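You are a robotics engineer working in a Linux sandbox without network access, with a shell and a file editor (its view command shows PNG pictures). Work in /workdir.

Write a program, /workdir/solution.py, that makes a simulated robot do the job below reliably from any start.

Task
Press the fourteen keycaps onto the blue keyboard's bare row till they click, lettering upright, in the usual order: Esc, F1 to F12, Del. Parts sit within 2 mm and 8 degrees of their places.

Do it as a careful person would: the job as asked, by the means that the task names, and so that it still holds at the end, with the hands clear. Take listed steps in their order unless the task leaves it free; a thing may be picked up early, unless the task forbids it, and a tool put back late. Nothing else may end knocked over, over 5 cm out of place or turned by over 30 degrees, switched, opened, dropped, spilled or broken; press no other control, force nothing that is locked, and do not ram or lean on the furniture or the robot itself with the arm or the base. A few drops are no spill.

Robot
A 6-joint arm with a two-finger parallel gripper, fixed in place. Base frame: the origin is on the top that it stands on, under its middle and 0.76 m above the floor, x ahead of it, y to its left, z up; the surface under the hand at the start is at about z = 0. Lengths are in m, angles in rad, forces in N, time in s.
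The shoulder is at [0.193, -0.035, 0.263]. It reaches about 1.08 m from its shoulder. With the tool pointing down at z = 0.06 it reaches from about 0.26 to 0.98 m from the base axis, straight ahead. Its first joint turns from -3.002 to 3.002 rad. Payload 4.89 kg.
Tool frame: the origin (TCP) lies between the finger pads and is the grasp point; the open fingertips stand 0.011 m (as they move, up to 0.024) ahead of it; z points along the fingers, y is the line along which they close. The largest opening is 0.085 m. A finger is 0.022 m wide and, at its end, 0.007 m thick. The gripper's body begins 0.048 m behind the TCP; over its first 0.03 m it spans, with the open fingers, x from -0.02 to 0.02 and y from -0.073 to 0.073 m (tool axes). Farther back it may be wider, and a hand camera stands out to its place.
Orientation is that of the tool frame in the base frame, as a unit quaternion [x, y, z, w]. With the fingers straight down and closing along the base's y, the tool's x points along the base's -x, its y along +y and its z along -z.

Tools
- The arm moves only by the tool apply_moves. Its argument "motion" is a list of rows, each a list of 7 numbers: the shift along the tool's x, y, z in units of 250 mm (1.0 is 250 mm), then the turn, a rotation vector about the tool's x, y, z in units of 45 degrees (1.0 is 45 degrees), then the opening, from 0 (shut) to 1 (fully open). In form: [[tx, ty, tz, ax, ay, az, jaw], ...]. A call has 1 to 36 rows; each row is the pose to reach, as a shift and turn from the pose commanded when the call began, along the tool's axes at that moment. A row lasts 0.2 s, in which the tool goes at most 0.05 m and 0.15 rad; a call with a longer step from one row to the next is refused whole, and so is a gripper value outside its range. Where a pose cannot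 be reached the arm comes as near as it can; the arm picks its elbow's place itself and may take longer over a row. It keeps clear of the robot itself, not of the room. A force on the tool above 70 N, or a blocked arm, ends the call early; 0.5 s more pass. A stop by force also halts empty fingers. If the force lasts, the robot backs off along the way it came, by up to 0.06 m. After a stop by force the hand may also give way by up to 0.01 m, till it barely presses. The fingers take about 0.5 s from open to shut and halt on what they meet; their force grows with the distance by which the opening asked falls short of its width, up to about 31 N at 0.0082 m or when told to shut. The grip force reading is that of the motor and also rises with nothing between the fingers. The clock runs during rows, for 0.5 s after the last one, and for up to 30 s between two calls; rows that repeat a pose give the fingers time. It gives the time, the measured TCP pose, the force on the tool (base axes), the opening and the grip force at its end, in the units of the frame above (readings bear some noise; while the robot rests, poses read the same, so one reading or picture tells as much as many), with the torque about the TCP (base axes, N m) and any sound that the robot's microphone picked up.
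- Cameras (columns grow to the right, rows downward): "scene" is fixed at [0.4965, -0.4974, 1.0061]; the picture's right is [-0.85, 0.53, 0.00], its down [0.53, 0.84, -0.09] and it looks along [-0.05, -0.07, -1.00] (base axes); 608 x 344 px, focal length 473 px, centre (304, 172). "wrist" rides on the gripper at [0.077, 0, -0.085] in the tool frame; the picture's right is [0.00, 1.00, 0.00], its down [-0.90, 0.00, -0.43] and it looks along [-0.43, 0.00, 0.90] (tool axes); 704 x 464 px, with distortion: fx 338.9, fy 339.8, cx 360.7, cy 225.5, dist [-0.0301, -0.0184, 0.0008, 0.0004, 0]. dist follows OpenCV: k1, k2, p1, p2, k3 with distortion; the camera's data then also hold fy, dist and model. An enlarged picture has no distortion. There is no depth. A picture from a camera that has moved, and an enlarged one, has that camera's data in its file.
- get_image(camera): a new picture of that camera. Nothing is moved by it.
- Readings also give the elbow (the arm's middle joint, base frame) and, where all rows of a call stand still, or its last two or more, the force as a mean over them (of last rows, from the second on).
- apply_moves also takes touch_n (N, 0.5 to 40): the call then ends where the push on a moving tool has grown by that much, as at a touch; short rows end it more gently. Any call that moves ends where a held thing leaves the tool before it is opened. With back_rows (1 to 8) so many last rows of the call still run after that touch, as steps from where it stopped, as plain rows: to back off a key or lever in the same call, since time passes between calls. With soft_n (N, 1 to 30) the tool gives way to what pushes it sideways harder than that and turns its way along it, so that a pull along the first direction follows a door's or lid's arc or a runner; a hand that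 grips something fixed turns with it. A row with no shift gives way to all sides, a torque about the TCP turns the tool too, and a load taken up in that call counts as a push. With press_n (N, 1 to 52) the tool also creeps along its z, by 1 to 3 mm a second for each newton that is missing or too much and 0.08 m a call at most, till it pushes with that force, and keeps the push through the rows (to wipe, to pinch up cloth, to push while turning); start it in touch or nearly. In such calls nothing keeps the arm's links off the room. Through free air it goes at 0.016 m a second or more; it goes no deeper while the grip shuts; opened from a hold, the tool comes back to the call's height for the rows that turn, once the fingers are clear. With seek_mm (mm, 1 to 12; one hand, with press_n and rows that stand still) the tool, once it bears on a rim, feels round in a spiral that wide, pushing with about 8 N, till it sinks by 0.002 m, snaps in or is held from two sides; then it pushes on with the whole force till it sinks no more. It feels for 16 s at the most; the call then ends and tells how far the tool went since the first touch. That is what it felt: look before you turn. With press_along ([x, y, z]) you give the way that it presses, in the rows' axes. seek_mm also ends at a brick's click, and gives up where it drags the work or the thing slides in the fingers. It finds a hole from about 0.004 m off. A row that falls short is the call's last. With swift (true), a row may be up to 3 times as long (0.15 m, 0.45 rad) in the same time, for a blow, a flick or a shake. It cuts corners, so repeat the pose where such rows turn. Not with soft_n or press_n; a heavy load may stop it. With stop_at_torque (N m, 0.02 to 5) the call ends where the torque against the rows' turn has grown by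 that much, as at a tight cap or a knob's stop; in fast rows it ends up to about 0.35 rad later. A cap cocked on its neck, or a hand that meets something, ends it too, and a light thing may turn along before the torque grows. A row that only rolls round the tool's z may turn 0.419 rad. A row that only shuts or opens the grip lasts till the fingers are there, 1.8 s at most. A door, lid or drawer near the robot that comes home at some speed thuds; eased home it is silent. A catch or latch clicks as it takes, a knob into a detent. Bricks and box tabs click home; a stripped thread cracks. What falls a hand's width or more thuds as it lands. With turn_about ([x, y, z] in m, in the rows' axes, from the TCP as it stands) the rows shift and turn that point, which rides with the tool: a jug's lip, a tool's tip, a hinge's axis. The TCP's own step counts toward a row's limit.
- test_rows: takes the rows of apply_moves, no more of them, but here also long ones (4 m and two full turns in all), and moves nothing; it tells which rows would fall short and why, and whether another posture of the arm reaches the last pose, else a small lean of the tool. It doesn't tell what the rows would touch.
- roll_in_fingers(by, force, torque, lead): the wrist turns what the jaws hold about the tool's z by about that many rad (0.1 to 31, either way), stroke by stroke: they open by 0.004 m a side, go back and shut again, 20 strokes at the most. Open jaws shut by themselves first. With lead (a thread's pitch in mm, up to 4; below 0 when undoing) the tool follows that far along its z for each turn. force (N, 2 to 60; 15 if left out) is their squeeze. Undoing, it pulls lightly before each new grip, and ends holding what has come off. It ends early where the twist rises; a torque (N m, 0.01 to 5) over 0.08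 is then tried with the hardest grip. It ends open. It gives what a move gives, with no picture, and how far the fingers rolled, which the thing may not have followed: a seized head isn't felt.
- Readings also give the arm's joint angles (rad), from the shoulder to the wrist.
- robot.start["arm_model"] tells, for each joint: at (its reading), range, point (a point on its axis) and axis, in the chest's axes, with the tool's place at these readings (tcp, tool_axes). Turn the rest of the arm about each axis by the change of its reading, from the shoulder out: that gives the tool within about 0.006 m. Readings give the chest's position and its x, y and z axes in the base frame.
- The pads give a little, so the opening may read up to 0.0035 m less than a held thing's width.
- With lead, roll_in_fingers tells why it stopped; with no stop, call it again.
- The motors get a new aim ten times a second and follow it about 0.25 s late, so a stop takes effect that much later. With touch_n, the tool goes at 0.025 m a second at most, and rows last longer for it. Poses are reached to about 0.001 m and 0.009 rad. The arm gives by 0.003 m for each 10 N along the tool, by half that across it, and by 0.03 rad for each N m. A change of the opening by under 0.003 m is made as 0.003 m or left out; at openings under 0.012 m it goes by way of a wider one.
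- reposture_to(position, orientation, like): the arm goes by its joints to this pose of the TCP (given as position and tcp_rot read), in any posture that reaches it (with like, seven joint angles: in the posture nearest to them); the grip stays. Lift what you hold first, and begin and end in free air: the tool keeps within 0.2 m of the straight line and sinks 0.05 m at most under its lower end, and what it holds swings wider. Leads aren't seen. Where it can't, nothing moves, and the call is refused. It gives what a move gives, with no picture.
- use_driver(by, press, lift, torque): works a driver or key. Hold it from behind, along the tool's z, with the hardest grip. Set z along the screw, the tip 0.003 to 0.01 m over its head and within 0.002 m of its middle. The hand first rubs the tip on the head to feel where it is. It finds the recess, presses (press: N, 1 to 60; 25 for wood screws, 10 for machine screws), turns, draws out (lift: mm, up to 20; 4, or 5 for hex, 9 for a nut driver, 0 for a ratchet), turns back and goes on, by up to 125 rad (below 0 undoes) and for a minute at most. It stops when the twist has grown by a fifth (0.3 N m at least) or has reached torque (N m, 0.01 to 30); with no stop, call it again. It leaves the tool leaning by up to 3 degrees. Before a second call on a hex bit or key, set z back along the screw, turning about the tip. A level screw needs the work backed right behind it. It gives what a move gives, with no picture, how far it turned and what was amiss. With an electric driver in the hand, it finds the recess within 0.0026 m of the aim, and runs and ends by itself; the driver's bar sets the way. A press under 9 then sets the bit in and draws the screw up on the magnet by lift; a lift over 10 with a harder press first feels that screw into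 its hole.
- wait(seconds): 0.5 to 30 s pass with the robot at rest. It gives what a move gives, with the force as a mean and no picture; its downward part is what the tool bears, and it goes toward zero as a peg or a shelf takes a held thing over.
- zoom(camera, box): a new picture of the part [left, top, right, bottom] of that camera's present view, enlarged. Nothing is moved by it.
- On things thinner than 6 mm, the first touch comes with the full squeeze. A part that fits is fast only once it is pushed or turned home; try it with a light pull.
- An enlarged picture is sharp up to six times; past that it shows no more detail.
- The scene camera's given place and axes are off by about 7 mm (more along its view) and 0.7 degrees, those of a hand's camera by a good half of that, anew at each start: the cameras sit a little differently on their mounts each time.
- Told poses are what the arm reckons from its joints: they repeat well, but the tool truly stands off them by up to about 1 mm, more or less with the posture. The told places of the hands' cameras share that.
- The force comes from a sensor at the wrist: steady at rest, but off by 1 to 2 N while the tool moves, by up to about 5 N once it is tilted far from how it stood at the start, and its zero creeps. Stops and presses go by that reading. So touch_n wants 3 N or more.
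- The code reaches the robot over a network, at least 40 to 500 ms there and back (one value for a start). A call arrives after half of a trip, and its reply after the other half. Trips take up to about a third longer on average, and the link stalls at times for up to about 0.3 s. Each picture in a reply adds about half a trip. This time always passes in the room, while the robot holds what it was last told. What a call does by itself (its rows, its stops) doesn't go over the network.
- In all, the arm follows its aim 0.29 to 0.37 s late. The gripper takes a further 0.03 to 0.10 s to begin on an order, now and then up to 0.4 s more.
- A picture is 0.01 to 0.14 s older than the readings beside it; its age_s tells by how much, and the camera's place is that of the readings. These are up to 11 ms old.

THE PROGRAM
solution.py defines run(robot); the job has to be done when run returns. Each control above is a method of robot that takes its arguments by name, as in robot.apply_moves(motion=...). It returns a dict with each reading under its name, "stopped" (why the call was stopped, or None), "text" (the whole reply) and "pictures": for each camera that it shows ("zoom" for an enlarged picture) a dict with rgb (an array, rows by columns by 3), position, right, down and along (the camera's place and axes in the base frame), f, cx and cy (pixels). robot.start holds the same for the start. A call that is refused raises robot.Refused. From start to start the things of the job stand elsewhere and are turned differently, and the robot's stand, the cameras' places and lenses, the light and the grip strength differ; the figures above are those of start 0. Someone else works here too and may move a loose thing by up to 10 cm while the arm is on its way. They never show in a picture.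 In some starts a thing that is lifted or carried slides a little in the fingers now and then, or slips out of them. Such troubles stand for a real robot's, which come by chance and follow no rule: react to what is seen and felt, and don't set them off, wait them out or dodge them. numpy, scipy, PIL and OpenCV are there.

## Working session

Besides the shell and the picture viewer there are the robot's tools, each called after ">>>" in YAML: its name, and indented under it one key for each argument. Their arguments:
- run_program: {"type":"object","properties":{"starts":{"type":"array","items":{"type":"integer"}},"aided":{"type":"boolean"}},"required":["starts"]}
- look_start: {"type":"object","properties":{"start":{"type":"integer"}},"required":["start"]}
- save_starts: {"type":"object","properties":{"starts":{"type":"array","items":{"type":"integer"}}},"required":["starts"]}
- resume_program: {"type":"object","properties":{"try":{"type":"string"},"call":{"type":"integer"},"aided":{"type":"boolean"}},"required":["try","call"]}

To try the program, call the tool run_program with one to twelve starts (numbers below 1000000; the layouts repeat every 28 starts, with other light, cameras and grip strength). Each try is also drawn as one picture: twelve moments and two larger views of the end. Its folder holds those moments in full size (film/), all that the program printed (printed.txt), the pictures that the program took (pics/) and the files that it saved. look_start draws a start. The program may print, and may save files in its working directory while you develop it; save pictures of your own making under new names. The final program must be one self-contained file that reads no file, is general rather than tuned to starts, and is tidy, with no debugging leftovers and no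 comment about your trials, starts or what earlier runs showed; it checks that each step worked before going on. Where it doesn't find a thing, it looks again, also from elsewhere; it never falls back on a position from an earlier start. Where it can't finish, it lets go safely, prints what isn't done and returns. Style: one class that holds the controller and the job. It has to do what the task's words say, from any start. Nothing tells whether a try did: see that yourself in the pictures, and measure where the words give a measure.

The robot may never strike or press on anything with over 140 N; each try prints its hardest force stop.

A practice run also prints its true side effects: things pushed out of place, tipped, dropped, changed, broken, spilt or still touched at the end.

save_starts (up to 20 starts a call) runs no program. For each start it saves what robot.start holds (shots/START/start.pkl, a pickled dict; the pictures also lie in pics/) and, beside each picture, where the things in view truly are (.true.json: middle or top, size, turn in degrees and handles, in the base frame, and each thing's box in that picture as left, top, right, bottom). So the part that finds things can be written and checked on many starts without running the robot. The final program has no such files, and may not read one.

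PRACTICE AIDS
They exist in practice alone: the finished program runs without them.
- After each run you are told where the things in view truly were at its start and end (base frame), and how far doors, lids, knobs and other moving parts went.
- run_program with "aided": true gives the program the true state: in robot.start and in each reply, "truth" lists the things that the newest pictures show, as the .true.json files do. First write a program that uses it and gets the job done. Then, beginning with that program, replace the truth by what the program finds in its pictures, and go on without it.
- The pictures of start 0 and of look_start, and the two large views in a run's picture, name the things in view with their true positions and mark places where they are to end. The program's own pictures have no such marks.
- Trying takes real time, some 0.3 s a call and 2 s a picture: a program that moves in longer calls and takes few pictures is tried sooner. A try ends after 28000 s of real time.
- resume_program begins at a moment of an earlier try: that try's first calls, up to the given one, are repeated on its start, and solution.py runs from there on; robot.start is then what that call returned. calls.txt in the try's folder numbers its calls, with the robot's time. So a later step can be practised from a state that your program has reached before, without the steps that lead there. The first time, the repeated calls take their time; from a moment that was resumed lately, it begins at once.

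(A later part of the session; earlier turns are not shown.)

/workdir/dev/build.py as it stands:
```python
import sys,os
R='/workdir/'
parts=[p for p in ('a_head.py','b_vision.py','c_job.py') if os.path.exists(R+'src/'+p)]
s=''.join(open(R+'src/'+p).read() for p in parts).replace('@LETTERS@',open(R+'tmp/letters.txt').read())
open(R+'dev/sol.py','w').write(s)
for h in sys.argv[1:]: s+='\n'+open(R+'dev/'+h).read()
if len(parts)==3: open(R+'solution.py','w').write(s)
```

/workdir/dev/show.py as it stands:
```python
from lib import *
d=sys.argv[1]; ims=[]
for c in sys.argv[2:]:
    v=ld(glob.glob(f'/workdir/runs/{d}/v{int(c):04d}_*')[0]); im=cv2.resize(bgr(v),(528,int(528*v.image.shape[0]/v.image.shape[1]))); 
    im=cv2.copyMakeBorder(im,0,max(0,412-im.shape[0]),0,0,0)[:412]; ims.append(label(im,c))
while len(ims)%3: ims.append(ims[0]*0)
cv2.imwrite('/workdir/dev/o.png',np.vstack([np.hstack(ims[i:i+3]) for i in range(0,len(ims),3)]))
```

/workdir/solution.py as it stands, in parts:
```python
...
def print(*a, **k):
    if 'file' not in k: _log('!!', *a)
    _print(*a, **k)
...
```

```bash
cd /workdir; cat src/c_job.py | sed -n 400,780p
```

```text
            return
        if reading.number == TUMBLED:
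            if TUMBLED in self.loose and reading.score < self.tumbled_score:
                return
            self.tumbled_score = reading.score
        self.loose = {number: cap for number, cap in self.loose.items()
                      if norm(middle_of(cap) - middle_of(reading.pose)) > 0.012}
        if reading.number not in self.seated:
            self.loose[reading.number] = reading.pose
        if set(self.bare()) <= set(self.loose):
            self.loose.pop(TUMBLED, None)

    def read_all(self, view):
        """Reads the caps in a picture that are not known yet."""
        visited = []
        while True:
            known = [*self.loose.values(), *map(self.seat, self.seated)]
            places = [place for place in self.cap_places(view, known)
                      if all(norm(place - other) > 0.005 for other in visited)]
            if not places:
                return
            visited.append(places[0])
            self.register(self.read(view, places[0]))

    def survey(self, wanted):
        """Looks the desk over, outward from the hand, till the wanted caps are found."""
        spots = apply(self.desk, lattice(65, 0.04).reshape(-1, 3) + self.level * UP)
        spots = spots[within(apply(inv(self.desk), spots), self.bounds, -0.01)]
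        spots = spots[(spots - SHOULDER) @ unit((self.middle - SHOULDER) * (1, 1, 0)) > 0.15]
        spots = spots[np.argsort(norm(spots - place_of(self.tool), axis=1))]
        while len(spots) and wanted - set(self.loose):
            target, spots = spots[0], spots[1:]
            view = self.look_at(target)
            if view is not None:
                self.map_desk(view)
                self.read_all(view)
                self.update_relief()
                shown = within(project(view, spots), (40, view.image.shape[1] - 40, 40, FINGER_LINE - 15))
                spots = spots[~(shown & (norm(spots - place_of(view.pose), axis=1) < 0.42))]

    # ------------------------------------------------------------------ handling a cap

    def seating(self, number, held, margin=0.005):
        """The tool's poses that seat caps held so, and their costs, which are infinite unless the fingers
        fit across the row. Where the wrist's turn is at its end, a cap may go on a little askew."""
        twists = np.array([0, -0.05, 0.05])
        tools = self.seat(number) @ spin(twists)[:, None] @ inv(held)
        fits = (abs(held[:, 1, 1]) > 0.97) & (abs(tip_height(held) - GRIP_HEIGHT - 0.0008) < 0.0035)
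        fits = np.tile(fits, (len(twists), 1))
        for poses in (tools, self.sighting_pose(tools, held)):
            fits[fits] = self.can_stand(poses[fits], margin)
        cost = np.where(fits, strain(tools) + 30 * abs(twists)[:, None] + 6 * np.maximum(-lean_of(held), 0), np.inf)
        return tools[cost.argmin(0), np.arange(len(held))], cost.min(0)

    def sighting_pose(self, tools, held):
        """Over a seat, drawn back so that the camera sees the stem past the held cap."""
        ray = unit(place_of(held) - place_of(self.eye))
        past = np.einsum('...ij,...j->...i', tools[..., :3, :3], np.cross((0, 1, 0), ray))
        back = unit(past * (-1, -1, 0))
        height, level_part = 0.027, norm(past[..., :2], axis=-1, keepdims=True)
        shift = np.maximum(0.017 + height * past[..., 2:], 0) / np.maximum(level_part, 0.5)
        return pose(height * UP + shift * back) @ tools

    def choose_grip(self, number):
        """The best grip on a loose cap: rather one that can go straight to the seat, and a new one."""
        self.update_relief(without=number)
        grips = grips_on(self.loose[number])
        cost = grips.cost + self.effort(grips.tool) + np.minimum(self.seating(number, grips.held)[1], 3.5)
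        blocked = np.array([-self.finger_room(*grip) for grip in zip(grips.tool, grips.opening + 0.002)])
        cost += np.interp(blocked, [0, 0.001, 0.1], [0, 4.5, 34])
        for grip in self.tried[number]:
            same_line = (gap(grip.tool, grips.tool)[0] < 0.04) & (abs(grips.tool[:, :3, 1] @ grip.tool[:3, 1]) > 0.98)
            cost += 1.5 * same_line + 1.0 * (gap(grip.held, grips.held)[1] < 0.04)
        cost[~(self.can_stand(grips.tool, 0.005) & self.can_stand(lifted(grips.tool, HOVER), 0.005))] = np.inf
        best = cost.argmin()
        if cost[best] > 30:
            del self.loose[number]
            raise RuntimeError('there is no room or reach to grip it')
        return SimpleNamespace(tool=grips.tool[best], held=grips.held[best], opening=grips.opening[best],
                               hemmed_in=blocked[best] > 0.005)

    def look_again(self, number):
        """Renews the pose of a loose cap that lies just under the hand."""
        middle = middle_of(self.loose.pop(number))
        view = self.picture()
        self.register(self.read(view, middle))
        if number not in self.loose:
            self.read_all(view)
        if number not in self.loose:
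            raise RuntimeError('it does not lie where it was thought to')

    def drag_clear(self, number):
        """Draws a cap that leaves the fingers no room out into the open, under the shut fingertips."""
        corners = apply(self.loose[number], CORNERS)
        top = np.r_[corners[:, :2].mean(0), corners[:, 2].max()]
        spots = self.free_spots(without=number)
        goal = self.come_over(pose(top - UP * CAP_HEIGHT))
        shift = pose(0.02 * unit((spots[norm(spots - top, axis=1).argmin()] - top) * (1, 1, 0)))
        if self.feel_down(lifted(goal, -0.003), 0.008):
            bearing = lifted(self.aim, -0.001)
            self.move(self.line_to(bearing, 0.001) + self.line_to(shift @ bearing, 0.003, bearing))
            self.loose[number] = shift @ self.loose[number]
        self.rise(0.03)

    def pick(self, number):
        """Takes a loose cap, after a fresh look at it from just above."""
        grip = self.choose_grip(number)
        for _ in range(4):
            self.opening = grip.opening
            self.travel(lifted(grip.tool, HOVER))
            self.look_again(number)
            grip = self.choose_grip(number)
            distance, angle = gap(self.aim, lifted(grip.tool, HOVER))
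            if grip.hemmed_in and self.loose[number][2, 3] < self.level + CASE_HEIGHT - 0.001:
                self.drag_clear(number)
                grip = self.choose_grip(number)
            elif distance < 0.015 and angle < 0.3:
                break
        else:
            self.travel(lifted(grip.tool, HOVER))
        self.tried[number].append(grip)
        self.opening = grip.opening
        touched = self.feel_down(grip.tool, 0.007)
        cap = self.loose[number]
        if apply(self.tool, finger_points(0))[:, 2].min() > apply(cap, CORNERS)[:, 2].max() - 0.0035:
            raise RuntimeError('the fingers met something on the way down')
        self.set_opening(0.0)
        if not self.gripping():
            raise RuntimeError('the fingers did not shut on it')
        self.held, self.carried = inv(self.tool) @ grip.tool @ grip.held, number
        del self.loose[number]
        self.hold_width = self.width if cap[2, 2] > np.cos(0.1) and not touched else None
        self.rise(HOVER)
        self.check_hold(self.picture())

    def gripping(self):
        return 0.012 < self.width < 0.021

    def check_hold(self, view):
        """Sees how the cap sits in the fingers now. If it has slid, the grip is no longer fit for seating;
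        as its sides taper, that shows in the opening too."""
        if self.hold_width is None:
            return
        cap = self.tool @ self.held
        close = self.close_up(view, apply(cap, [UP * CAP_HEIGHT])[0])
        slack = np.where(abs(self.held[1, :2]) > 0.7, 0.1, 0.02)
        reading = read_cap(close, cap, slack, np.linspace(-0.24, 0.24, 5), [self.carried])
        if (reading.score < LEGIBLE or abs(self.width - self.hold_width) > 0.00045
                or abs(reading.pose[2, 3] - cap[2, 3]) > 0.0035 or reading.pose[:3, 2] @ cap[:3, 2] < np.cos(0.12)):
            self.hold_width = None
        else:
            self.held = inv(self.tool) @ drawn_to(close, reading.pose, cap[2, 3])

    def free_spots(self, without=None):
        """Points on the desk and on the trays round which the ground is known to be even and bare."""
        self.update_relief(without)
        window = round(0.066 / MAP_CELL)
        ground = np.where(self.wood == 0, np.float32(1), self.relief)
        brush = np.ones((window, window), np.uint8)
        even = (cv2.dilate(ground, brush) == cv2.erode(ground, brush)) & (ground >= 0) & (ground < 0.01)
        spots = lattice(101, 0.025).reshape(-1, 3)
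        spots = spots[even[self.cell_of(spots)] & (abs(norm(spots - SHOULDER * (1, 1, 0), axis=1) - 0.6) < 0.27)]
        if len(spots) == 0:
            raise RuntimeError('there is no free spot')
        spots[:, 2] = self.level + np.minimum(self.relief[self.cell_of(spots)], TRAY_FLOOR)
        return spots

    def set_down(self, tilt=0.0):
        """Sets the held cap on a free spot, upright or tilted so as far as the hand can, and turned so
        that it can be taken for seating from there."""
        spots = self.free_spots()
        detour = norm(spots - place_of(self.tool), axis=1) + norm(spots - place_of(self.seat(self.carried)), axis=1)
        caps = (pose(spots[np.argsort(detour)[:120:3]])[:, None] @ spin(np.arange(16) * np.pi / 8)).reshape(-1, 4, 4)
        grips = grips_on(np.eye(4))
        seating = grips.cost + self.seating(self.carried, grips.held)[1]
        onward = np.full(len(caps), 20.0)
        for index in np.argsort(seating)[:4]:
            again = caps @ grips.tool[index]
            fine = self.can_stand(again)
            onward[fine] = np.minimum(onward, seating[index] + self.effort(again))[fine]
        lean, middle = lean_of(self.held), middle_of(self.held)
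        tilts = np.unique(lean - np.clip(lean - tilt, [-0.75, -0.5, -0.2], [1.0, 0.7, 0.35]))
        helds = pose(middle, np.outer(tilts, (0, 1, 0))) @ pose(-middle) @ self.held
        tools = caps @ inv(helds)[:, None]
        cost = onward + 20 * abs(tilts - tilt)[:, None] + self.effort(tools)
        cost += 2 * norm(place_of(caps - self.tool), axis=1)
        cost[~(self.can_stand(tools, 0.004) & self.can_stand(lifted(tools, HOVER), 0.004))] = np.inf
        if not np.isfinite(cost).any():
            raise RuntimeError('there is no free spot to set it down')
        way, spot = np.unravel_index(cost.argmin(), cost.shape)
        self.held = helds[way]
        self.travel(lifted(tools[way, spot], HOVER))
        self.feel_down(lifted(tools[way, spot], -0.004), 0.012)
        self.let_go(OPEN + 0.005, HOVER)
        self.loose[self.carried] = caps[spot]

    def let_go(self, opening, height):
        self.loose[self.carried], self.held = self.tool @ self.held, None
        self.set_opening(opening)
        self.rise(height)

    def locate_seat(self, number, view):
        """Shifts the row onto a seat's stem as it shows now; False if the keyboard is not where it was."""
        level = self.row[2, 3]
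        stems = apply(inv(self.row), on_level(view, find_stems(view, level), level))
        offsets = stems[:, None, :2] - np.outer(SEATS, (1, 0))
        mine = norm(offsets[:, number], axis=1)
        astray = within(stems, CASE) & (norm(offsets[:, self.bare()], axis=2).min(1) > 0.007)
        if not len(stems) or mine.min() > 0.005 or astray.sum() > 1:
            return False
        self.row = self.row @ pose((*offsets[mine.argmin(), number], 0))
        return True

    def set_on_switch(self, number):
        """Sets the held cap lightly on its switch; False if it is not held in a way that allows that."""
        sighted = False
        for _ in range(4):
            (goal,), (cost,) = self.seating(number, self.held[None], 0.0005)
            if self.hold_width is None or np.isinf(cost):
                return False
            if sighted:
                break
            self.travel(self.sighting_pose(goal, self.held))
            view = self.picture()
            self.check_hold(view)
            sighted = self.locate_seat(number, view)
            if not sighted and self.hold_width:
                self.fit_row([self.find_row()], calibrate=False)
        else:
            raise RuntimeError('its switch cannot be seen')
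        self.clicked = False
        self.feel_down(lifted(goal, -0.003), 0.0095)
        if not self.clicked and self.tool[2, 3] > goal[2, 3] + 0.0035:
            self.rise(0.03)
            return False
        self.let_go(RELEASE, 0.03)
        return True

    def on_switch(self, number):
        """Whether a cap that was just looked at lies on its own switch, lettering upright."""
        off = inv(self.seat(number)) @ self.loose[number]
        return norm(place_of(off)) < 0.006 and norm(turn_of(off)) < 0.2 and abs(turn_of(off)[2]) < 0.1

    def come_over(self, cap, other_than=None):
        """Brings the shut fingers over a cap, and gives the pose in which they bear on its top."""
        tools, cost = pushes_on(cap)
        cost += 2 * self.effort(tools) + 300 * np.maximum(-0.002 - self.finger_room(tools, 0), 0)
        if other_than is not None:
            cost += gap(other_than, tools)[1] < 0.8
        cost[~(self.can_stand(tools, 0.004) & self.can_stand(lifted(tools, 0.02), 0.004))] = np.inf
        if np.isinf(cost.min()):
            raise RuntimeError('its top is out of reach')
        self.travel(lifted(tools[cost.argmin()], 0.02))
        self.set_opening(0.0)
        return tools[cost.argmin()]

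    def press(self, number):
        """Presses a cap that lies on its switch with the shut fingers, till it clicks."""
        goal = None
        for _ in range(2):
            goal = self.come_over(self.seat(number), other_than=goal)
            self.push(goal)
            self.rise(0.025)
            if self.clicked:
                return
        raise RuntimeError('it does not click')

    def push(self, goal):
        """Creeps down, pushing harder step by step. The fingertips keep their spot, as they would tip
        the cap and jam it, but under a firm push they rock it a little before they push harder still."""
        idle, step = self.force, 0.001
        self.feel_down(lifted(goal, -0.002), 0.008)
        spot = apply(self.tool, [UP * TIP])[0]
        for limit, rocking in zip(np.linspace(FIRM_PUSH + 3, HARDEST_PUSH, 35), itertools.cycle(0.0007 * ring(5))):
            load, height = self.force - idle, self.tool[2, 3] - goal[2, 3]
            if self.clicked or height < -0.005 or (height > 0.0035 and load[2] > 15):
                return
            shift = 0.7 * (spot - apply(self.tool, [UP * TIP])[0]) + 0.0001 * load + rocking * (load[2] > FIRM_PUSH)
            shift[2] = -step * np.clip((limit - load[2]) / 5, -1, 1)
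            deeper = pose(shift) @ self.aim
            self.move(self.line_to(deeper, 0.0004) + [deeper])
            step = np.clip(step * 5 / max(self.force[2] - idle[2] - load[2], 2.5), 0.0008, 0.0025)

    def find_cap(self, number):
        """Looks for a cap; one that has tumbled is set upright, a quarter turn at a time."""
        for _ in range(4):
            self.survey({number})
            if number in self.loose:
                return
            if TUMBLED not in self.loose:
                break
            self.pick(TUMBLED)
            tilt = lean_of(self.held) - np.arcsin(self.tool[2, 0])
            self.set_down(tilt - np.sign(tilt) * TIPPING_TURN)
            self.tried[TUMBLED].clear()
            del self.loose[TUMBLED]
        raise RuntimeError('it was not found')

    def fit(self, number):
        """One go at fitting a cap."""
        self.find_cap(number)
        for _ in range(3):
            self.pick(number)
            if self.set_on_switch(number):
                break
            self.set_down()
        else:
            raise RuntimeError('no grip on it suits its seat')
        self.look_again(number)
        if not self.on_switch(number):
            raise RuntimeError('it did not stay on its switch')
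        if not self.clicked:
            self.press(number)
        self.seated.add(number)
        del self.loose[number]
        self.update_relief()

    # ------------------------------------------------------------------ the whole job

    def get_clear(self):
        """Gets the hand clear after a mishap, with any cap in it set down."""
        if self.held is None and self.opening == 0:
            self.set_opening(max(self.width + 0.006, RELEASE))
        self.rise(np.clip(HOVER - self.finger_room(self.tool, OPEN), 0, HOVER))
        if self.held is not None:
            self.set_down()

    def persist(self, name, tries, step, *arguments):
        """Does a step, starting over after each mishap, and tells whether it got done."""
        for _ in range(tries):
            try:
                if self.troubled:
                    self.get_clear()
                self.troubled = False
                step(*arguments)
                return True
            except (RuntimeError, ValueError, self.robot.Refused) as trouble:
                print(f'{name}: {trouble}')
                self.troubled = True
        return False

    def check_row(self):
        """Takes caps off the list of fitted ones where a stem shows bare after all."""
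        view = self.look_at(place_of(self.row), 0.26, self.row[:3, 0])
        if view is None:
            raise RuntimeError('it cannot be seen')
        level = self.row[2, 3]
        stems = on_level(view, find_stems(view, level), level)
        for number in list(self.seated):
            if (norm(stems - place_of(self.seat(number)), axis=1) < 0.004).any():
                self.seated.remove(number)

    def withdraw(self):
        """Leaves the hand empty, open and clear of the work."""
        if self.held is not None:
            self.feel_down(lifted(self.tool, self.level - self.tool[2, 3]), 0.07)
            self.held = None
        self.set_opening(OPEN)
        self.rise(np.clip(self.level + 0.13 - self.tool[2, 3], 0.002, 0.1))

    def run(self):
        if self.persist('Desk', 2, self.find_work) and self.persist('Keyboard', 3, self.calibrate):
            self.persist('Caps', 3, self.survey, set(self.bare()))
            for _ in range(2):
                for number in self.bare():
                    self.persist(LABELS[number], 6, self.fit, number)
                self.persist('Row', 2, self.check_row)
                if not self.bare():
                    break
        self.troubled = False
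        self.persist('Hand', 2, self.withdraw)
        missing = [LABELS[number] for number in self.bare()]
        print('Not fitted: ' + ', '.join(missing) if missing else 'All fourteen caps clicked into place.')


def run(robot):
    KeycapFitter(robot).run()
```

```bash
cd /workdir; ls runs/043_start2 | head; ls runs/043_start2 | grep -E "v12[5-7]"; python3 dev/show.py 043_start2 1270 1271 2>&1 | tail -3
```

```text
calls.txt
film
film.png
log.txt
pics
printed.txt
relief.png
solution.py
v0001_get_.pkl
v0003_get_.pkl
v1250_get_.pkl
v1251_zoom.pkl
v1253_get_.pkl
v1254_zoom.pkl
v1262_get_.pkl
v1263_zoom.pkl
v1267_get_.pkl
v1268_zoom.pkl
v1270_get_.pkl
v1271_zoom.pkl
```

View /workdir/dev/o.png

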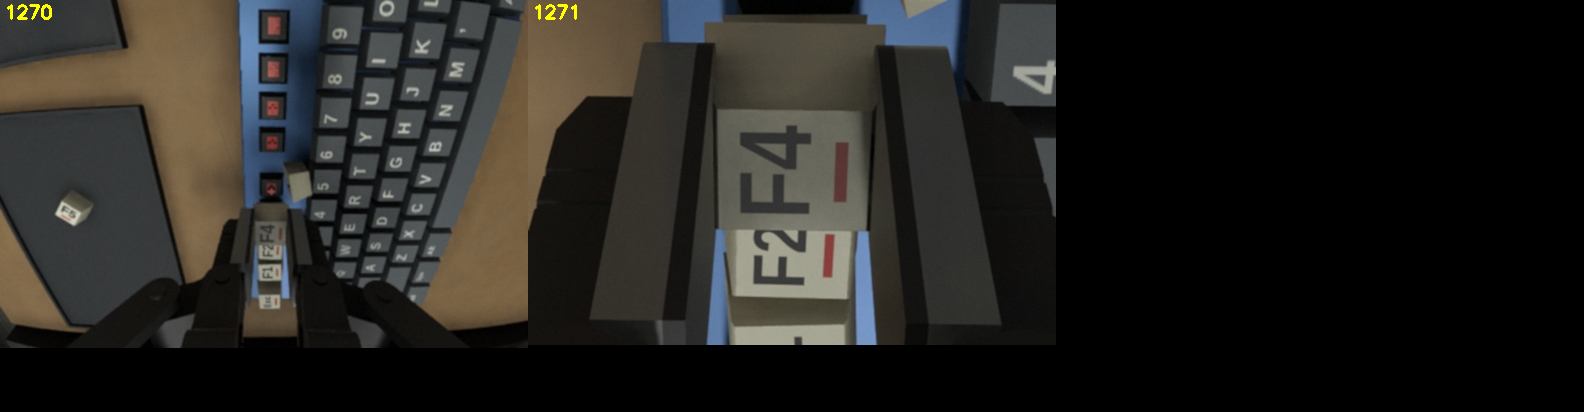

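```bash
cd /workdir; python3 dev/build.py; wc solution.py; awk 'length>120' solution.py | wc -l; grep -n -i -E "hook|truth|debug|open\(|pickle|imwrite|trial|start ?[0-9]" solution.py | cut -c1-160 | head -20; python3 -c "import solution; print('ok')"; python3 -m pyflakes solution.py 2>&1 | head; tail -8 solution.py; cp solution.py dev/final_v1.py
```

```text
 1293  7837 67607 solution.py
0
410:        trial = lifted(row, rise) @ spin(angle)
411:        local = apply(inv(trial), on_level(view, pixels, trial[2, 3]))
420:                pairs = trial @ pose((shift.real, shift.imag, 0)), np.array(bare)[hit], pixels[misses.argmin(0)[hit]]
441:    trials = pose(*np.split(np.vstack([np.zeros(6), np.diag(nudge)]), 2, axis=1))
447:        seen = standard(sample(view, ink, apply(top @ trials, grid).reshape(-1, 44, 44, 3)), blur)
ok
python3.13: No module named pyflakes
        self.troubled = False
        self.persist('Hand', 2, self.withdraw)
        missing = [LABELS[number] for number in self.bare()]
        print('Not fitted: ' + ', '.join(missing) if missing else 'All fourteen caps clicked into place.')


def run(robot):
    KeycapFitter(robot).run()
```

>>> run_program:
  starts: [308,309,310,311,312,313,314,315,316,317]

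```text
start 308: the program ran to its end; ended at 802 s after 508 calls; force stops 0; side effects: none; picture: runs/045_start308/film.png
truly, at the start (base frame, m): blue keyboard middle [0.36, -0.698, -0.003], turned 124.0 degrees; keycap middle [0.503, -0.407, -0.014], turned 44.0 degrees; keycap middle [0.715, -0.77, -0.014], turned -113.0 degrees; keycap middle [0.535, -0.434, -0.014], turned 16.0 degrees; keycap middle [0.539, -0.611, -0.01], turned -83.0 degrees; keycap middle [0.623, -0.74, -0.01], turned -17.0 degrees; keycap middle [0.583, -0.462, -0.014], turned 70.0 degrees; keycap middle [0.476, -0.51, -0.01], turned -47.0 degrees; keycap middle [0.663, -0.559, -0.014], turned -40.0 degrees; keycap middle [0.521, -0.5, -0.01], turned 160.0 degrees; keycap middle [0.7, -0.622, -0.014], turned 110.0 degrees; keycap middle [0.609, -0.54, -0.014], turned 106.0 degrees; keycap middle [0.397, -0.497, -0.01], turned 139.0 degrees; keycap middle [0.586, -0.827, -0.014], turned 48.0 degrees; keycap middle [0.459, -0.571, -0.01], turned -145.0 degrees; drying tray middle [0.434, -0.492, -0.016], turned 139.0 degrees
truly, at the end (base frame, m): blue keyboard middle [0.36, -0.698, -0.003], turned 124.0 degrees; keycap middle [0.394, -0.847, 0.01], turned 124.0 degrees; keycap middle [0.378, -0.824, 0.01], turned 124.0 degrees; keycap middle [0.368, -0.808, 0.01], turned 124.0 degrees; keycap middle [0.357, -0.792, 0.01], turned 124.0 degrees; keycap middle [0.347, -0.776, 0.01], turned 124.0 degrees; keycap middle [0.331, -0.752, 0.01], turned 123.0 degrees; keycap middle [0.32, -0.736, 0.01], turned 123.0 degrees; keycap middle [0.31, -0.721, 0.01], turned 121.0 degrees; keycap middle [0.299, -0.705, 0.01], turned 123.0 degrees; keycap middle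 [0.283, -0.681, 0.01], turned 124.0 degrees; keycap middle [0.273, -0.665, 0.01], turned 124.0 degrees; keycap middle [0.262, -0.649, 0.01], turned 123.0 degrees; keycap middle [0.252, -0.633, 0.01], turned 124.0 degrees; keycap middle [0.236, -0.61, 0.01], turned 124.0 degrees; drying tray middle [0.434, -0.492, -0.016], turned 139.0 degrees
All fourteen caps clicked into place.

start 309: the program ran to its end; ended at 887 s after 550 calls; force stops 0; side effects: none; picture: runs/045_start309/film.png
truly, at the start (base frame, m): blue keyboard middle [0.802, -0.324, -0.003], turned -14.0 degrees; keycap middle [0.893, -0.027, -0.01], turned -101.0 degrees; keycap middle [0.933, -0.124, -0.011], turned -108.0 degrees; keycap middle [0.949, -0.021, -0.01], turned -3.0 degrees; keycap middle [0.99, 0.063, -0.014], turned 91.0 degrees; keycap middle [0.641, -0.029, -0.01], turned -105.0 degrees; keycap middle [0.633, 0.082, -0.014], turned 107.0 degrees; keycap middle [1.026, -0.167, -0.014], turned -108.0 degrees; keycap middle [0.852, -0.063, -0.01], turned 95.0 degrees; keycap middle [0.729, 0.079, -0.014], turned -154.0 degrees; keycap middle [0.586, 0.071, -0.014], turned 173.0 degrees; keycap middle [0.961, -0.185, -0.014], turned -129.0 degrees; keycap middle [0.619, -0.149, -0.014], turned 59.0 degrees; keycap middle [0.985, -0.003, -0.01], turned -95.0 degrees; keycap middle [0.762, 0.029, -0.01], turned 18.0 degrees; cracked phone middle [0.425, -0.238, 0.004], turned -96.0 degrees
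truly, at the end (base frame, m): blue keyboard middle [0.802, -0.324, -0.003], turned -14.0 degrees; keycap middle [0.676, -0.238, 0.01], turned -14.0 degrees; keycap middle [0.704, -0.244, 0.01], turned -19.0 degrees; keycap middle [0.722, -0.249, 0.01], turned -17.0 degrees; keycap middle [0.741, -0.253, 0.01], turned -17.0 degrees; keycap middle [0.759, -0.258, 0.01], turned -14.0 degrees; keycap middle [0.787, -0.265, 0.01], turned -14.0 degrees; keycap middle [0.806, -0.269, 0.01], turned -14.0 degrees; keycap middle [0.824, -0.274, 0.01], turned -14.0 degrees; keycap middle [0.843, -0.278, 0.01], turned -13.0 degrees; keycap middle [0.871, -0.285, 0.01], turned -14.0 degrees; keycap middle [0.889, -0.29, 0.01], turned -14.0 degrees; keycap middle [0.908, -0.294, 0.01], turned -11.0 degrees; keycap middle [0.926, -0.299, 0.01], turned -14.0 degrees; keycap middle [0.954, -0.305, 0.01], turned -13.0 degrees; drying tray middle [0.918, -0.048, -0.016], turned 179.0 degrees
F7: it slipped out of the fingers
All fourteen caps clicked into place.

start 310: the program ran to its end; ended at 709 s after 451 calls; force stops 0; side effects: none; picture: runs/045_start310/film.png
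truly, at the start (base frame, m): blue keyboard middle [0.652, 0.291, -0.003], turned 43.0 degrees; keycap middle [0.361, 0.423, -0.014], turned -100.0 degrees; keycap middle [0.64, 0.536, -0.01], turned -82.0 degrees; keycap middle [0.314, 0.406, -0.014], turned -71.0 degrees; keycap middle [0.595, 0.504, -0.01], turned 28.0 degrees; keycap middle [0.767, 0.47, -0.014], turned 140.0 degrees; keycap middle [0.43, 0.503, -0.014], turned -30.0 degrees; keycap middle [0.656, 0.697, -0.014], turned 164.0 degrees; keycap middle [0.502, 0.593, -0.014], turned 150.0 degrees; keycap middle [0.374, 0.31, -0.01], turned 43.0 degrees; keycap middle [0.382, 0.469, -0.014], turned 68.0 degrees; keycap middle [0.461, 0.568, -0.014], turned 79.0 degrees; keycap middle [0.475, 0.41, -0.01], turned -98.0 degrees; keycap middle [0.561, 0.44, -0.01], turned 63.0 degrees; keycap middle [0.41, 0.351, -0.01], turned 165.0 degrees
truly, at the end (base frame, m): blue keyboard middle [0.652, 0.291, -0.003], turned 43.0 degrees; keycap middle [0.511, 0.233, 0.01], turned 43.0 degrees; keycap middle [0.531, 0.253, 0.01], turned 43.0 degrees; keycap middle [0.545, 0.266, 0.01], turned 43.0 degrees; keycap middle [0.559, 0.279, 0.01], turned 43.0 degrees; keycap middle [0.573, 0.292, 0.01], turned 43.0 degrees; keycap middle [0.594, 0.311, 0.01], turned 43.0 degrees; keycap middle [0.608, 0.324, 0.01], turned 42.0 degrees; keycap middle [0.622, 0.337, 0.01], turned 43.0 degrees; keycap middle [0.636, 0.35, 0.01], turned 43.0 degrees; keycap middle [0.657, 0.37, 0.01], turned 42.0 degrees; keycap middle [0.671, 0.383, 0.01], turned 43.0 degrees; keycap middle [0.684, 0.396, 0.01], turned 43.0 degrees; keycap middle [0.698, 0.409, 0.01], turned 43.0 degrees; keycap middle [0.719, 0.429, 0.01],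 turned 43.0 degrees; drying tray middle [0.429, 0.35, -0.016], turned -134.0 degrees
Esc: the fingers did not shut on it
Esc: it does not lie where it was thought to
All fourteen caps clicked into place.

start 311: the program ran to its end; ended at 794 s after 475 calls; force stops 0; side effects: none; picture: runs/045_start311/film.png
truly, at the start (base frame, m): blue keyboard middle [0.438, -0.8, -0.003], turned 145.0 degrees; keycap middle [0.54, -0.372, -0.014], turned -163.0 degrees; keycap middle [0.476, -0.62, -0.014], turned 111.0 degrees; keycap middle [0.524, -0.484, -0.01], turned 87.0 degrees; keycap middle [0.638, -0.691, -0.01], turned 169.0 degrees; keycap middle [0.684, -0.656, -0.01], turned 102.0 degrees; keycap middle [0.325, -0.553, -0.014], turned 5.0 degrees; keycap middle [0.359, -0.577, -0.014], turned 176.0 degrees; keycap middle [0.656, -0.622, -0.01], turned 151.0 degrees; keycap middle [0.5, -0.349, -0.014], turned 152.0 degrees; keycap middle [0.792, -0.636, -0.014], turned -179.0 degrees; keycap middle [0.556, -0.719, -0.014], turned 88.0 degrees; keycap middle [0.457, -0.443, -0.01], turned -91.0 degrees; keycap middle [0.633, -0.485, -0.014], turned -126.0 degrees; keycap middle [0.578, -0.406, -0.014], turned -113.0 degrees
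truly, at the end (base frame, m): blue keyboard middle [0.438, -0.801, -0.003], turned 145.0 degrees; keycap middle [0.524, -0.927, 0.01], turned 145.0 degrees; keycap middle [0.501, -0.91, 0.01], turned 145.0 degrees; keycap middle [0.485, -0.9, 0.01], turned 144.0 degrees; keycap middle [0.47, -0.889, 0.01], turned 145.0 degrees; keycap middle [0.454, -0.878, 0.01], turned 145.0 degrees; keycap middle [0.43, -0.861, 0.01], turned 145.0 degrees; keycap middle [0.415, -0.85, 0.01], turned 144.0 degrees; keycap middle [0.399, -0.84, 0.01], turned 140.0 degrees; keycap middle [0.384, -0.829, 0.01], turned 145.0 degrees; keycap middle [0.36, -0.812, 0.01], turned 145.0 degrees; keycap middle [0.345, -0.801, 0.01], turned 146.0 degrees; keycap middle [0.329, -0.79, 0.01], turned 145.0 degrees; keycap middle [0.313, -0.78, 0.01], turned 145.0 degrees; keycap middle [0.29, -0.763, 0.01], turned 140.0 degrees; drying tray middle [0.672, -0.677, -0.016], turned 139.0 degrees
All fourteen caps clicked into place.

start 312: the program ran to its end; ended at 1060 s after 562 calls; force stops 0; side effects: none; picture: runs/045_start312/film.png
truly, at the start (base frame, m): blue keyboard middle [0.347, -0.023, 0.017], turned 90.0 degrees; keycap middle [0.484, 0.024, 0.01], turned -156.0 degrees; keycap middle [0.532, 0.024, 0.01], turned 174.0 degrees; keycap middle [0.536, -0.078, 0.01], turned 7.0 degrees; keycap middle [0.607, -0.156, 0.006], turned 101.0 degrees; keycap middle [0.602, 0.164, 0.006], turned -105.0 degrees; keycap middle [0.414, 0.191, 0.006], turned 65.0 degrees; keycap middle [0.612, -0.261, 0.006], turned 57.0 degrees; keycap middle [0.248, -0.216, 0.006], turned 16.0 degrees; keycap middle [0.523, 0.07, 0.01], turned -37.0 degrees; keycap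 middle [0.635, 0.016, 0.006], turned 53.0 degrees; keycap middle [0.561, -0.303, 0.006], turned -37.0 degrees; keycap middle [0.62, -0.075, 0.006], turned -49.0 degrees; keycap middle [0.422, -0.215, 0.006], turned 154.0 degrees; keycap middle [0.479, -0.063, 0.01], turned -150.0 degrees; cracked phone middle [0.312, 0.325, 0.024], turned 174.0 degrees
truly, at the end (base frame, m): blue keyboard middle [0.347, -0.023, 0.017], turned 90.0 degrees; keycap middle [0.293, -0.166, 0.03], turned 89.0 degrees; keycap middle [0.293, -0.137, 0.03], turned 90.0 degrees; keycap middle [0.293, -0.118, 0.03], turned 90.0 degrees; keycap middle [0.293, -0.099, 0.03], turned 90.0 degrees; keycap middle [0.293, -0.08, 0.03], turned 90.0 degrees; keycap middle [0.293, -0.052, 0.03], turned 90.0 degrees; keycap middle [0.293, -0.033, 0.03], turned 90.0 degrees; keycap middle [0.293, -0.014, 0.03], turned 90.0 degrees; keycap middle [0.293, 0.005, 0.03], turned 89.0 degrees; keycap middle [0.293, 0.034, 0.03], turned 90.0 degrees; keycap middle [0.293, 0.053, 0.03], turned 90.0 degrees; keycap middle [0.293, 0.072, 0.03], turned 90.0 degrees; keycap middle [0.293, 0.091, 0.03], turned 90.0 degrees; keycap middle [0.293, 0.12, 0.03], turned 90.0 degrees; drying tray middle [0.508, -0.152, 0.004], turned 90.0 degrees
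F1: the fingers did not shut on it
F10: it slipped out of the fingers
All fourteen caps clicked into place.

start 313: the program ran to its end; ended at 1161 s after 550 calls; force stops 0; side effects: none; picture: runs/045_start313/film.png
truly, at the start (base frame, m): blue keyboard middle [0.347, -0.681, -0.003], turned 133.0 degrees; keycap middle [0.605, -0.52, -0.014], turned -1.0 degrees; keycap middle [0.683, -0.797, -0.014], turned 171.0 degrees; keycap middle [0.683, -0.598, -0.014], turned 0.0 degrees; keycap middle [0.619, -0.791, -0.014], turned -17.0 degrees; keycap middle [0.576, -0.472, -0.014], turned -21.0 degrees; keycap middle [0.468, -0.523, -0.01], turned -74.0 degrees; keycap middle [0.619, -0.856, -0.014], turned -104.0 degrees; keycap middle [0.742, -0.761, -0.014], turned -73.0 degrees; keycap middle [0.464, -0.358, -0.014], turned -8.0 degrees; keycap middle [0.568, -0.606, -0.01], turned 95.0 degrees; keycap middle [0.608, -0.725, -0.01], turned -51.0 degrees; keycap middle [0.506, -0.42, -0.014], turned -76.0 degrees; keycap middle [0.559, -0.508, -0.014], turned -113.0 degrees; keycap middle [0.473, -0.631, -0.014], turned -5.0 degrees; warming plate middle [-0.007, -0.587, 0.025], turned 135.0 degrees
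truly, at the end (base frame, m): blue keyboard middle [0.347, -0.681, -0.003], turned 133.0 degrees; keycap middle [0.406, -0.822, 0.01], turned 133.0 degrees; keycap middle [0.386, -0.801, 0.01], turned 134.0 degrees; keycap middle [0.373, -0.787, 0.01], turned 133.0 degrees; keycap middle [0.36, -0.773, 0.01], turned 133.0 degrees; keycap middle [0.347, -0.759, 0.01], turned 133.0 degrees; keycap middle [0.327, -0.739, 0.01], turned 133.0 degrees; keycap middle [0.314, -0.725, 0.01], turned 134.0 degrees; keycap middle [0.301, -0.711, 0.01], turned 133.0 degrees; keycap middle [0.288, -0.697, 0.01], turned 133.0 degrees; keycap middle [0.268, -0.676, 0.01], turned 133.0 degrees; keycap middle [0.255, -0.662, 0.01], turned 133.0 degrees; keycap middle [0.242, -0.649, 0.01], turned 133.0 degrees; keycap middle [0.229, -0.635, 0.01], turned 133.0 degrees; keycap middle [0.21, -0.614, 0.01], turned 133.0 degrees; drying tray middle [0.436, -0.495, -0.016], turned 135.0 degrees
F5: it slipped out of the fingers
F5: the fingers did not shut on it
F5: the fingers did not shut on it
All fourteen caps clicked into place.

start 314: the program ran to its end; ended at 753 s after 453 calls; force stops 0; side effects: none; picture: runs/045_start314/film.png
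truly, at the start (base frame, m): blue keyboard middle [0.759, -0.279, -0.003], turned -159.0 degrees; keycap middle [0.633, -0.072, -0.01], turned 0.0 degrees; keycap middle [0.716, 0.042, -0.014], turned 151.0 degrees; keycap middle [0.679, -0.074, -0.01], turned -39.0 degrees; keycap middle [0.905, -0.065, -0.01], turned 128.0 degrees; keycap middle [0.646, -0.032, -0.01], turned 112.0 degrees; keycap middle [0.832, -0.079, -0.01], turned -110.0 degrees; keycap middle [0.966, -0.03, -0.01], turned 164.0 degrees; keycap middle [0.558, 0.055, -0.014], turned -155.0 degrees; keycap middle [0.786, 0.065, -0.014], turned 125.0 degrees; keycap middle [1.048, 0.011, -0.014], turned 84.0 degrees; keycap middle [0.986, -0.189, -0.014], turned 176.0 degrees; keycap middle [0.667, 0.068, -0.014], turned 92.0 degrees; keycap middle [0.842, 0.067, -0.014], turned -108.0 degrees; keycap middle [0.591, -0.07, -0.01], turned -117.0 degrees
truly, at the end (base frame, m): blue keyboard middle [0.759, -0.279, -0.003], turned -159.0 degrees; keycap middle [0.912, -0.28, 0.01], turned -160.0 degrees; keycap middle [0.885, -0.29, 0.01], turned -160.0 degrees; keycap middle [0.867, -0.297, 0.01], turned -159.0 degrees; keycap middle [0.849, -0.303, 0.01], turned -164.0 degrees; keycap middle [0.832, -0.31, 0.01], turned -159.0 degrees; keycap middle [0.805, -0.32, 0.01], turned -160.0 degrees; keycap middle [0.787, -0.327, 0.01], turned -161.0 degrees; keycap middle [0.769, -0.333, 0.01], turned -160.0 degrees; keycap middle [0.751, -0.34, 0.01], turned -159.0 degrees; keycap middle [0.724, -0.35, 0.01], turned -160.0 degrees; keycap middle [0.707, -0.357, 0.01], turned -160.0 degrees; keycap middle [0.689, -0.364, 0.01], turned -160.0 degrees; keycap middle [0.671, -0.37, 0.01], turned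 -159.0 degrees; keycap middle [0.644, -0.38, 0.01], turned -164.0 degrees; drying tray middle [0.67, -0.043, -0.016], turned 179.0 degrees
All fourteen caps clicked into place.

start 315: the program ran to its end; ended at 754 s after 473 calls; force stops 0; side effects: none; picture: runs/045_start315/film.png
truly, at the start (base frame, m): blue keyboard middle [0.803, -0.194, -0.003], turned 3.0 degrees; keycap middle [0.535, 0.112, -0.014], turned 67.0 degrees; keycap middle [0.989, 0.065, -0.014], turned 176.0 degrees; keycap middle [0.998, -0.083, -0.014], turned 92.0 degrees; keycap middle [0.65, -0.003, -0.01], turned -149.0 degrees; keycap middle [0.7, 0.115, -0.014], turned -117.0 degrees; keycap middle [0.771, 0.02, -0.01], turned -155.0 degrees; keycap middle [0.868, 0.111, -0.014], turned -128.0 degrees; keycap middle [0.926, 0.106, -0.014], turned 73.0 degrees; keycap middle [0.75, 0.121, -0.014], turned -133.0 degrees; keycap middle [0.549, -0.172, -0.014], turned 3.0 degrees; keycap middle [1.008, -0.019, -0.014], turned 168.0 degrees; keycap middle [0.837, 0.042, -0.01], turned 4.0 degrees; keycap middle [0.592, 0.133, -0.014], turned -131.0 degrees; keycap middle [0.638, 0.119, -0.014], turned 158.0 degrees; warming plate middle [0.36, -0.37, 0.025], turned 180.0 degrees
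truly, at the end (base frame, m): blue keyboard middle [0.804, -0.194, -0.003], turned 3.0 degrees; keycap middle [0.658, -0.147, 0.01], turned 3.0 degrees; keycap middle [0.686, -0.146, 0.01], turned 3.0 degrees; keycap middle [0.706, -0.145, 0.01], turned 3.0 degrees; keycap middle [0.725, -0.144, 0.01], turned 3.0 degrees; keycap middle [0.744, -0.143, 0.01], turned 3.0 degrees; keycap middle [0.772, -0.141, 0.01], turned 3.0 degrees; keycap middle [0.791, -0.14, 0.01], turned 3.0 degrees; keycap middle [0.81, -0.139, 0.01], turned 3.0 degrees; keycap middle [0.829, -0.138, 0.01], turned 3.0 degrees; keycap middle [0.858, -0.136, 0.01], turned 3.0 degrees; keycap middle [0.877, -0.135, 0.01], turned 3.0 degrees; keycap middle [0.896, -0.134, 0.01], turned 3.0 degrees; keycap middle [0.915, -0.133, 0.01], turned 3.0 degrees; keycap middle [0.943, -0.132, 0.01], turned 3.0 degrees; drying tray middle [0.852, 0.008, -0.016], turned -180.0 degrees
All fourteen caps clicked into place.

start 316: the program ran to its end; ended at 705 s after 424 calls; force stops 0; side effects: none; picture: runs/045_start316/film.png
truly, at the start (base frame, m): blue keyboard middle [0.702, 0.38, -0.003], turned 40.0 degrees; keycap middle [0.421, 0.576, -0.014], turned -68.0 degrees; keycap middle [0.497, 0.606, -0.014], turned -167.0 degrees; keycap middle [0.488, 0.434, -0.01], turned 46.0 degrees; keycap middle [0.366, 0.508, -0.014], turned -107.0 degrees; keycap middle [0.52, 0.673, -0.014], turned 53.0 degrees; keycap middle [0.521, 0.5, -0.01], turned 67.0 degrees; keycap middle [0.492, 0.526, -0.01], turned -52.0 degrees; keycap middle [0.685, 0.8, -0.014], turned 142.0 degrees; keycap middle [0.326, 0.463, -0.014], turned -134.0 degrees; keycap middle [0.475, 0.642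, -0.014], turned -78.0 degrees; keycap middle [0.711, 0.656, -0.01], turned -20.0 degrees; keycap middle [0.397, 0.445, -0.01], turned -20.0 degrees; keycap middle [0.688, 0.533, -0.014], turned 2.0 degrees; keycap middle [0.608, 0.464, -0.014], turned 108.0 degrees; warming plate dial middle [0.449, 0.077, 0.03], turned to -90.0 degrees (shut -90.0, open 90.0)
truly, at the end (base frame, m): blue keyboard middle [0.702, 0.38, -0.003], turned 40.0 degrees; keycap middle [0.558, 0.329, 0.01], turned 39.0 degrees; keycap middle [0.579, 0.347, 0.01], turned 40.0 degrees; keycap middle [0.594, 0.36, 0.01], turned 39.0 degrees; keycap middle [0.609, 0.372, 0.01], turned 37.0 degrees; keycap middle [0.623, 0.384, 0.01], turned 39.0 degrees; keycap middle [0.645, 0.403, 0.01], turned 40.0 degrees; keycap middle [0.659, 0.415, 0.01], turned 40.0 degrees; keycap middle [0.674, 0.427, 0.01], turned 41.0 degrees; keycap middle [0.688, 0.44, 0.01], turned 40.0 degrees; keycap middle [0.71, 0.458, 0.01], turned 40.0 degrees; keycap middle [0.725, 0.471, 0.01], turned 41.0 degrees; keycap middle [0.739, 0.483, 0.01], turned 39.0 degrees; keycap middle [0.754, 0.495, 0.01], turned 41.0 degrees; keycap middle [0.776, 0.514, 0.01], turned 40.0 degrees; drying tray middle [0.463, 0.459, -0.016], turned -138.0 degrees
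truly, parts that move: warming plate dial turns from -90 (shut) to 90 (open) degrees: -90 at the start, -90 to -90 on the way, -90 at the end
All fourteen caps clicked into place.

start 317: the program ran to its end; ended at 780 s after 471 calls; force stops 0; side effects: none; picture: runs/045_start317/film.png
truly, at the start (base frame, m): blue keyboard middle [0.664, 0.409, -0.003], turned -142.0 degrees; keycap middle [0.431, 0.39, -0.01], turned -127.0 degrees; keycap middle [0.454, 0.577, -0.014], turned 163.0 degrees; keycap middle [0.334, 0.504, -0.014], turned 111.0 degrees; keycap middle [0.474, 0.63, -0.014], turned -88.0 degrees; keycap middle [0.488, 0.55, -0.01], turned -149.0 degrees; keycap middle [0.551, 0.728, -0.014], turned -127.0 degrees; keycap middle [0.637, 0.66, -0.01], turned 53.0 degrees; keycap middle [0.613, 0.603, -0.01], turned -49.0 degrees; keycap middle [0.855, 0.594, -0.014], turned 38.0 degrees; keycap middle [0.6, 0.749, -0.014], turned -160.0 degrees; keycap middle [0.514, 0.59, -0.014], turned -76.0 degrees; keycap middle [0.481, 0.305, -0.014], turned 9.0 degrees; keycap middle [0.407, 0.551, -0.014], turned -28.0 degrees; keycap middle [0.399, 0.362, -0.014], turned -3.0 degrees
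truly, at the end (base frame, m): blue keyboard middle [0.664, 0.409, -0.003], turned -142.0 degrees; keycap middle [0.81, 0.453, 0.01], turned -143.0 degrees; keycap middle [0.787, 0.436, 0.01], turned -142.0 degrees; keycap middle [0.772, 0.424, 0.01], turned -143.0 degrees; keycap middle [0.757, 0.412, 0.01], turned -142.0 degrees; keycap middle [0.742, 0.401, 0.01], turned -143.0 degrees; keycap middle [0.719, 0.383, 0.01], turned -142.0 degrees; keycap middle [0.704, 0.372, 0.01], turned -143.0 degrees; keycap middle [0.689, 0.36, 0.01], turned -142.0 degrees; keycap middle [0.674, 0.348, 0.01], turned -143.0 degrees; keycap middle [0.652, 0.331, 0.01], turned -141.0 degrees; keycap middle [0.637, 0.319, 0.01], turned -142.0 degrees; keycap middle [0.621, 0.308, 0.01], turned -142.0 degrees; keycap middle [0.606, 0.296, 0.01], turned -145.0 degrees; keycap middle [0.584, 0.279, 0.01], turned -142.0 degrees; drying tray middle [0.469, 0.484, -0.016], turned -134.0 degrees
All fourteen caps clicked into place.
```

View /workdir/runs/045_start309/film.png

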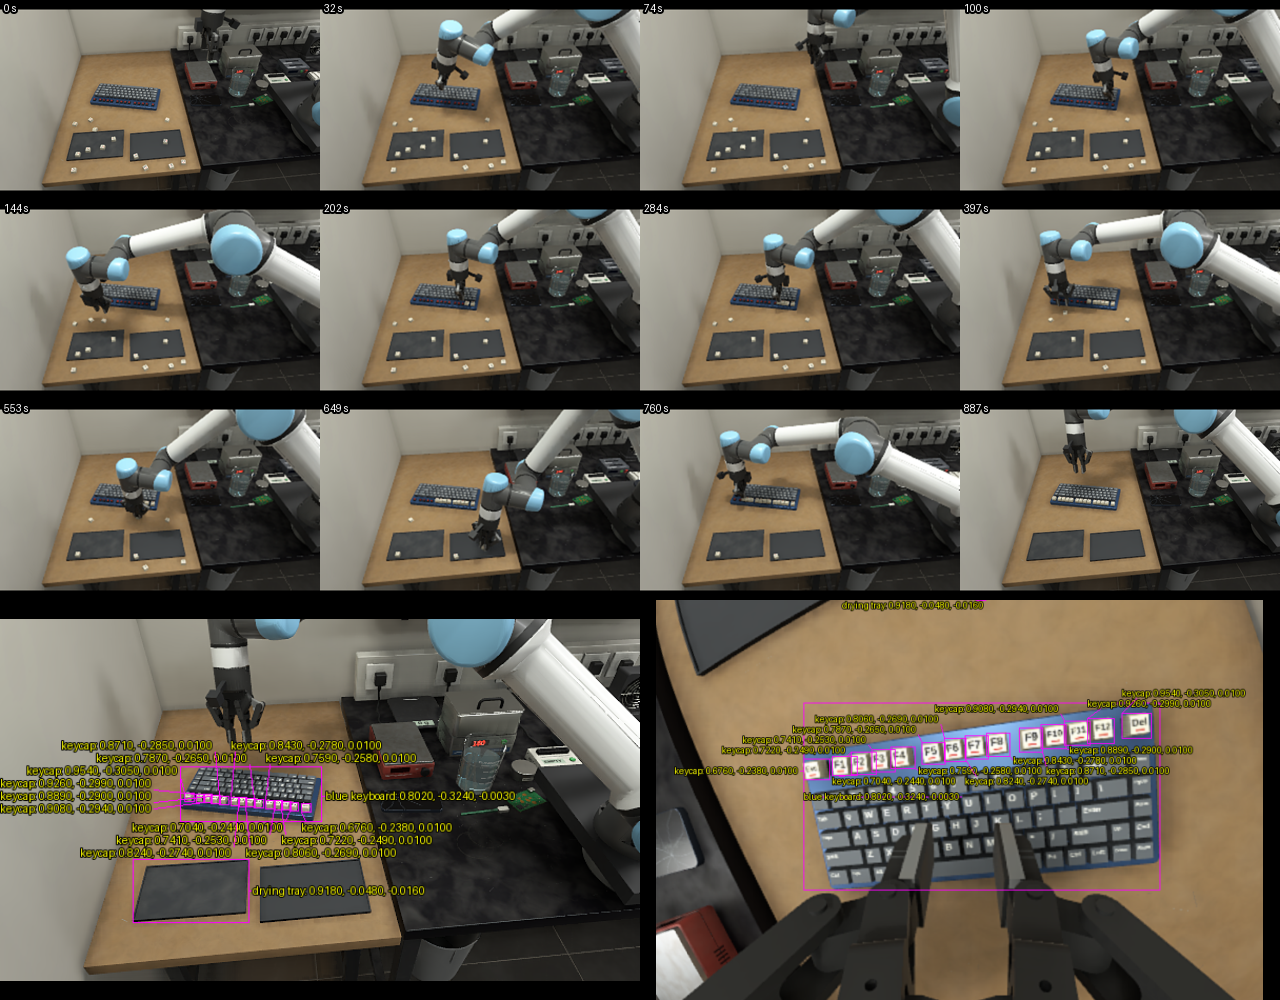

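```bash
cd /workdir; ls runs/045_start309 runs/045_start309/film; ls runs/045_start309/pics | tail -6; tail -5 runs/045_start309/calls.txt | cut -c1-200
```

```text
runs/045_start309:
calls.txt
film
film.png
pics
printed.txt
solution.py

runs/045_start309/film:
00_0s.png
01_32s.png
02_74s.png
03_100s.png
04_144s.png
05_202s.png
06_284s.png
07_397s.png
08_553s.png
09_649s.png
10_760s.png
11_887s.png
588_wrist.json
588_wrist.png
589_zoom.json
589_zoom.png
601_wrist.json
601_wrist.png
546 880.3 s apply_moves
547 884.4 s apply_moves
548 884.4 s get_image
549 886.0 s apply_moves
550 887.1 s apply_moves
```

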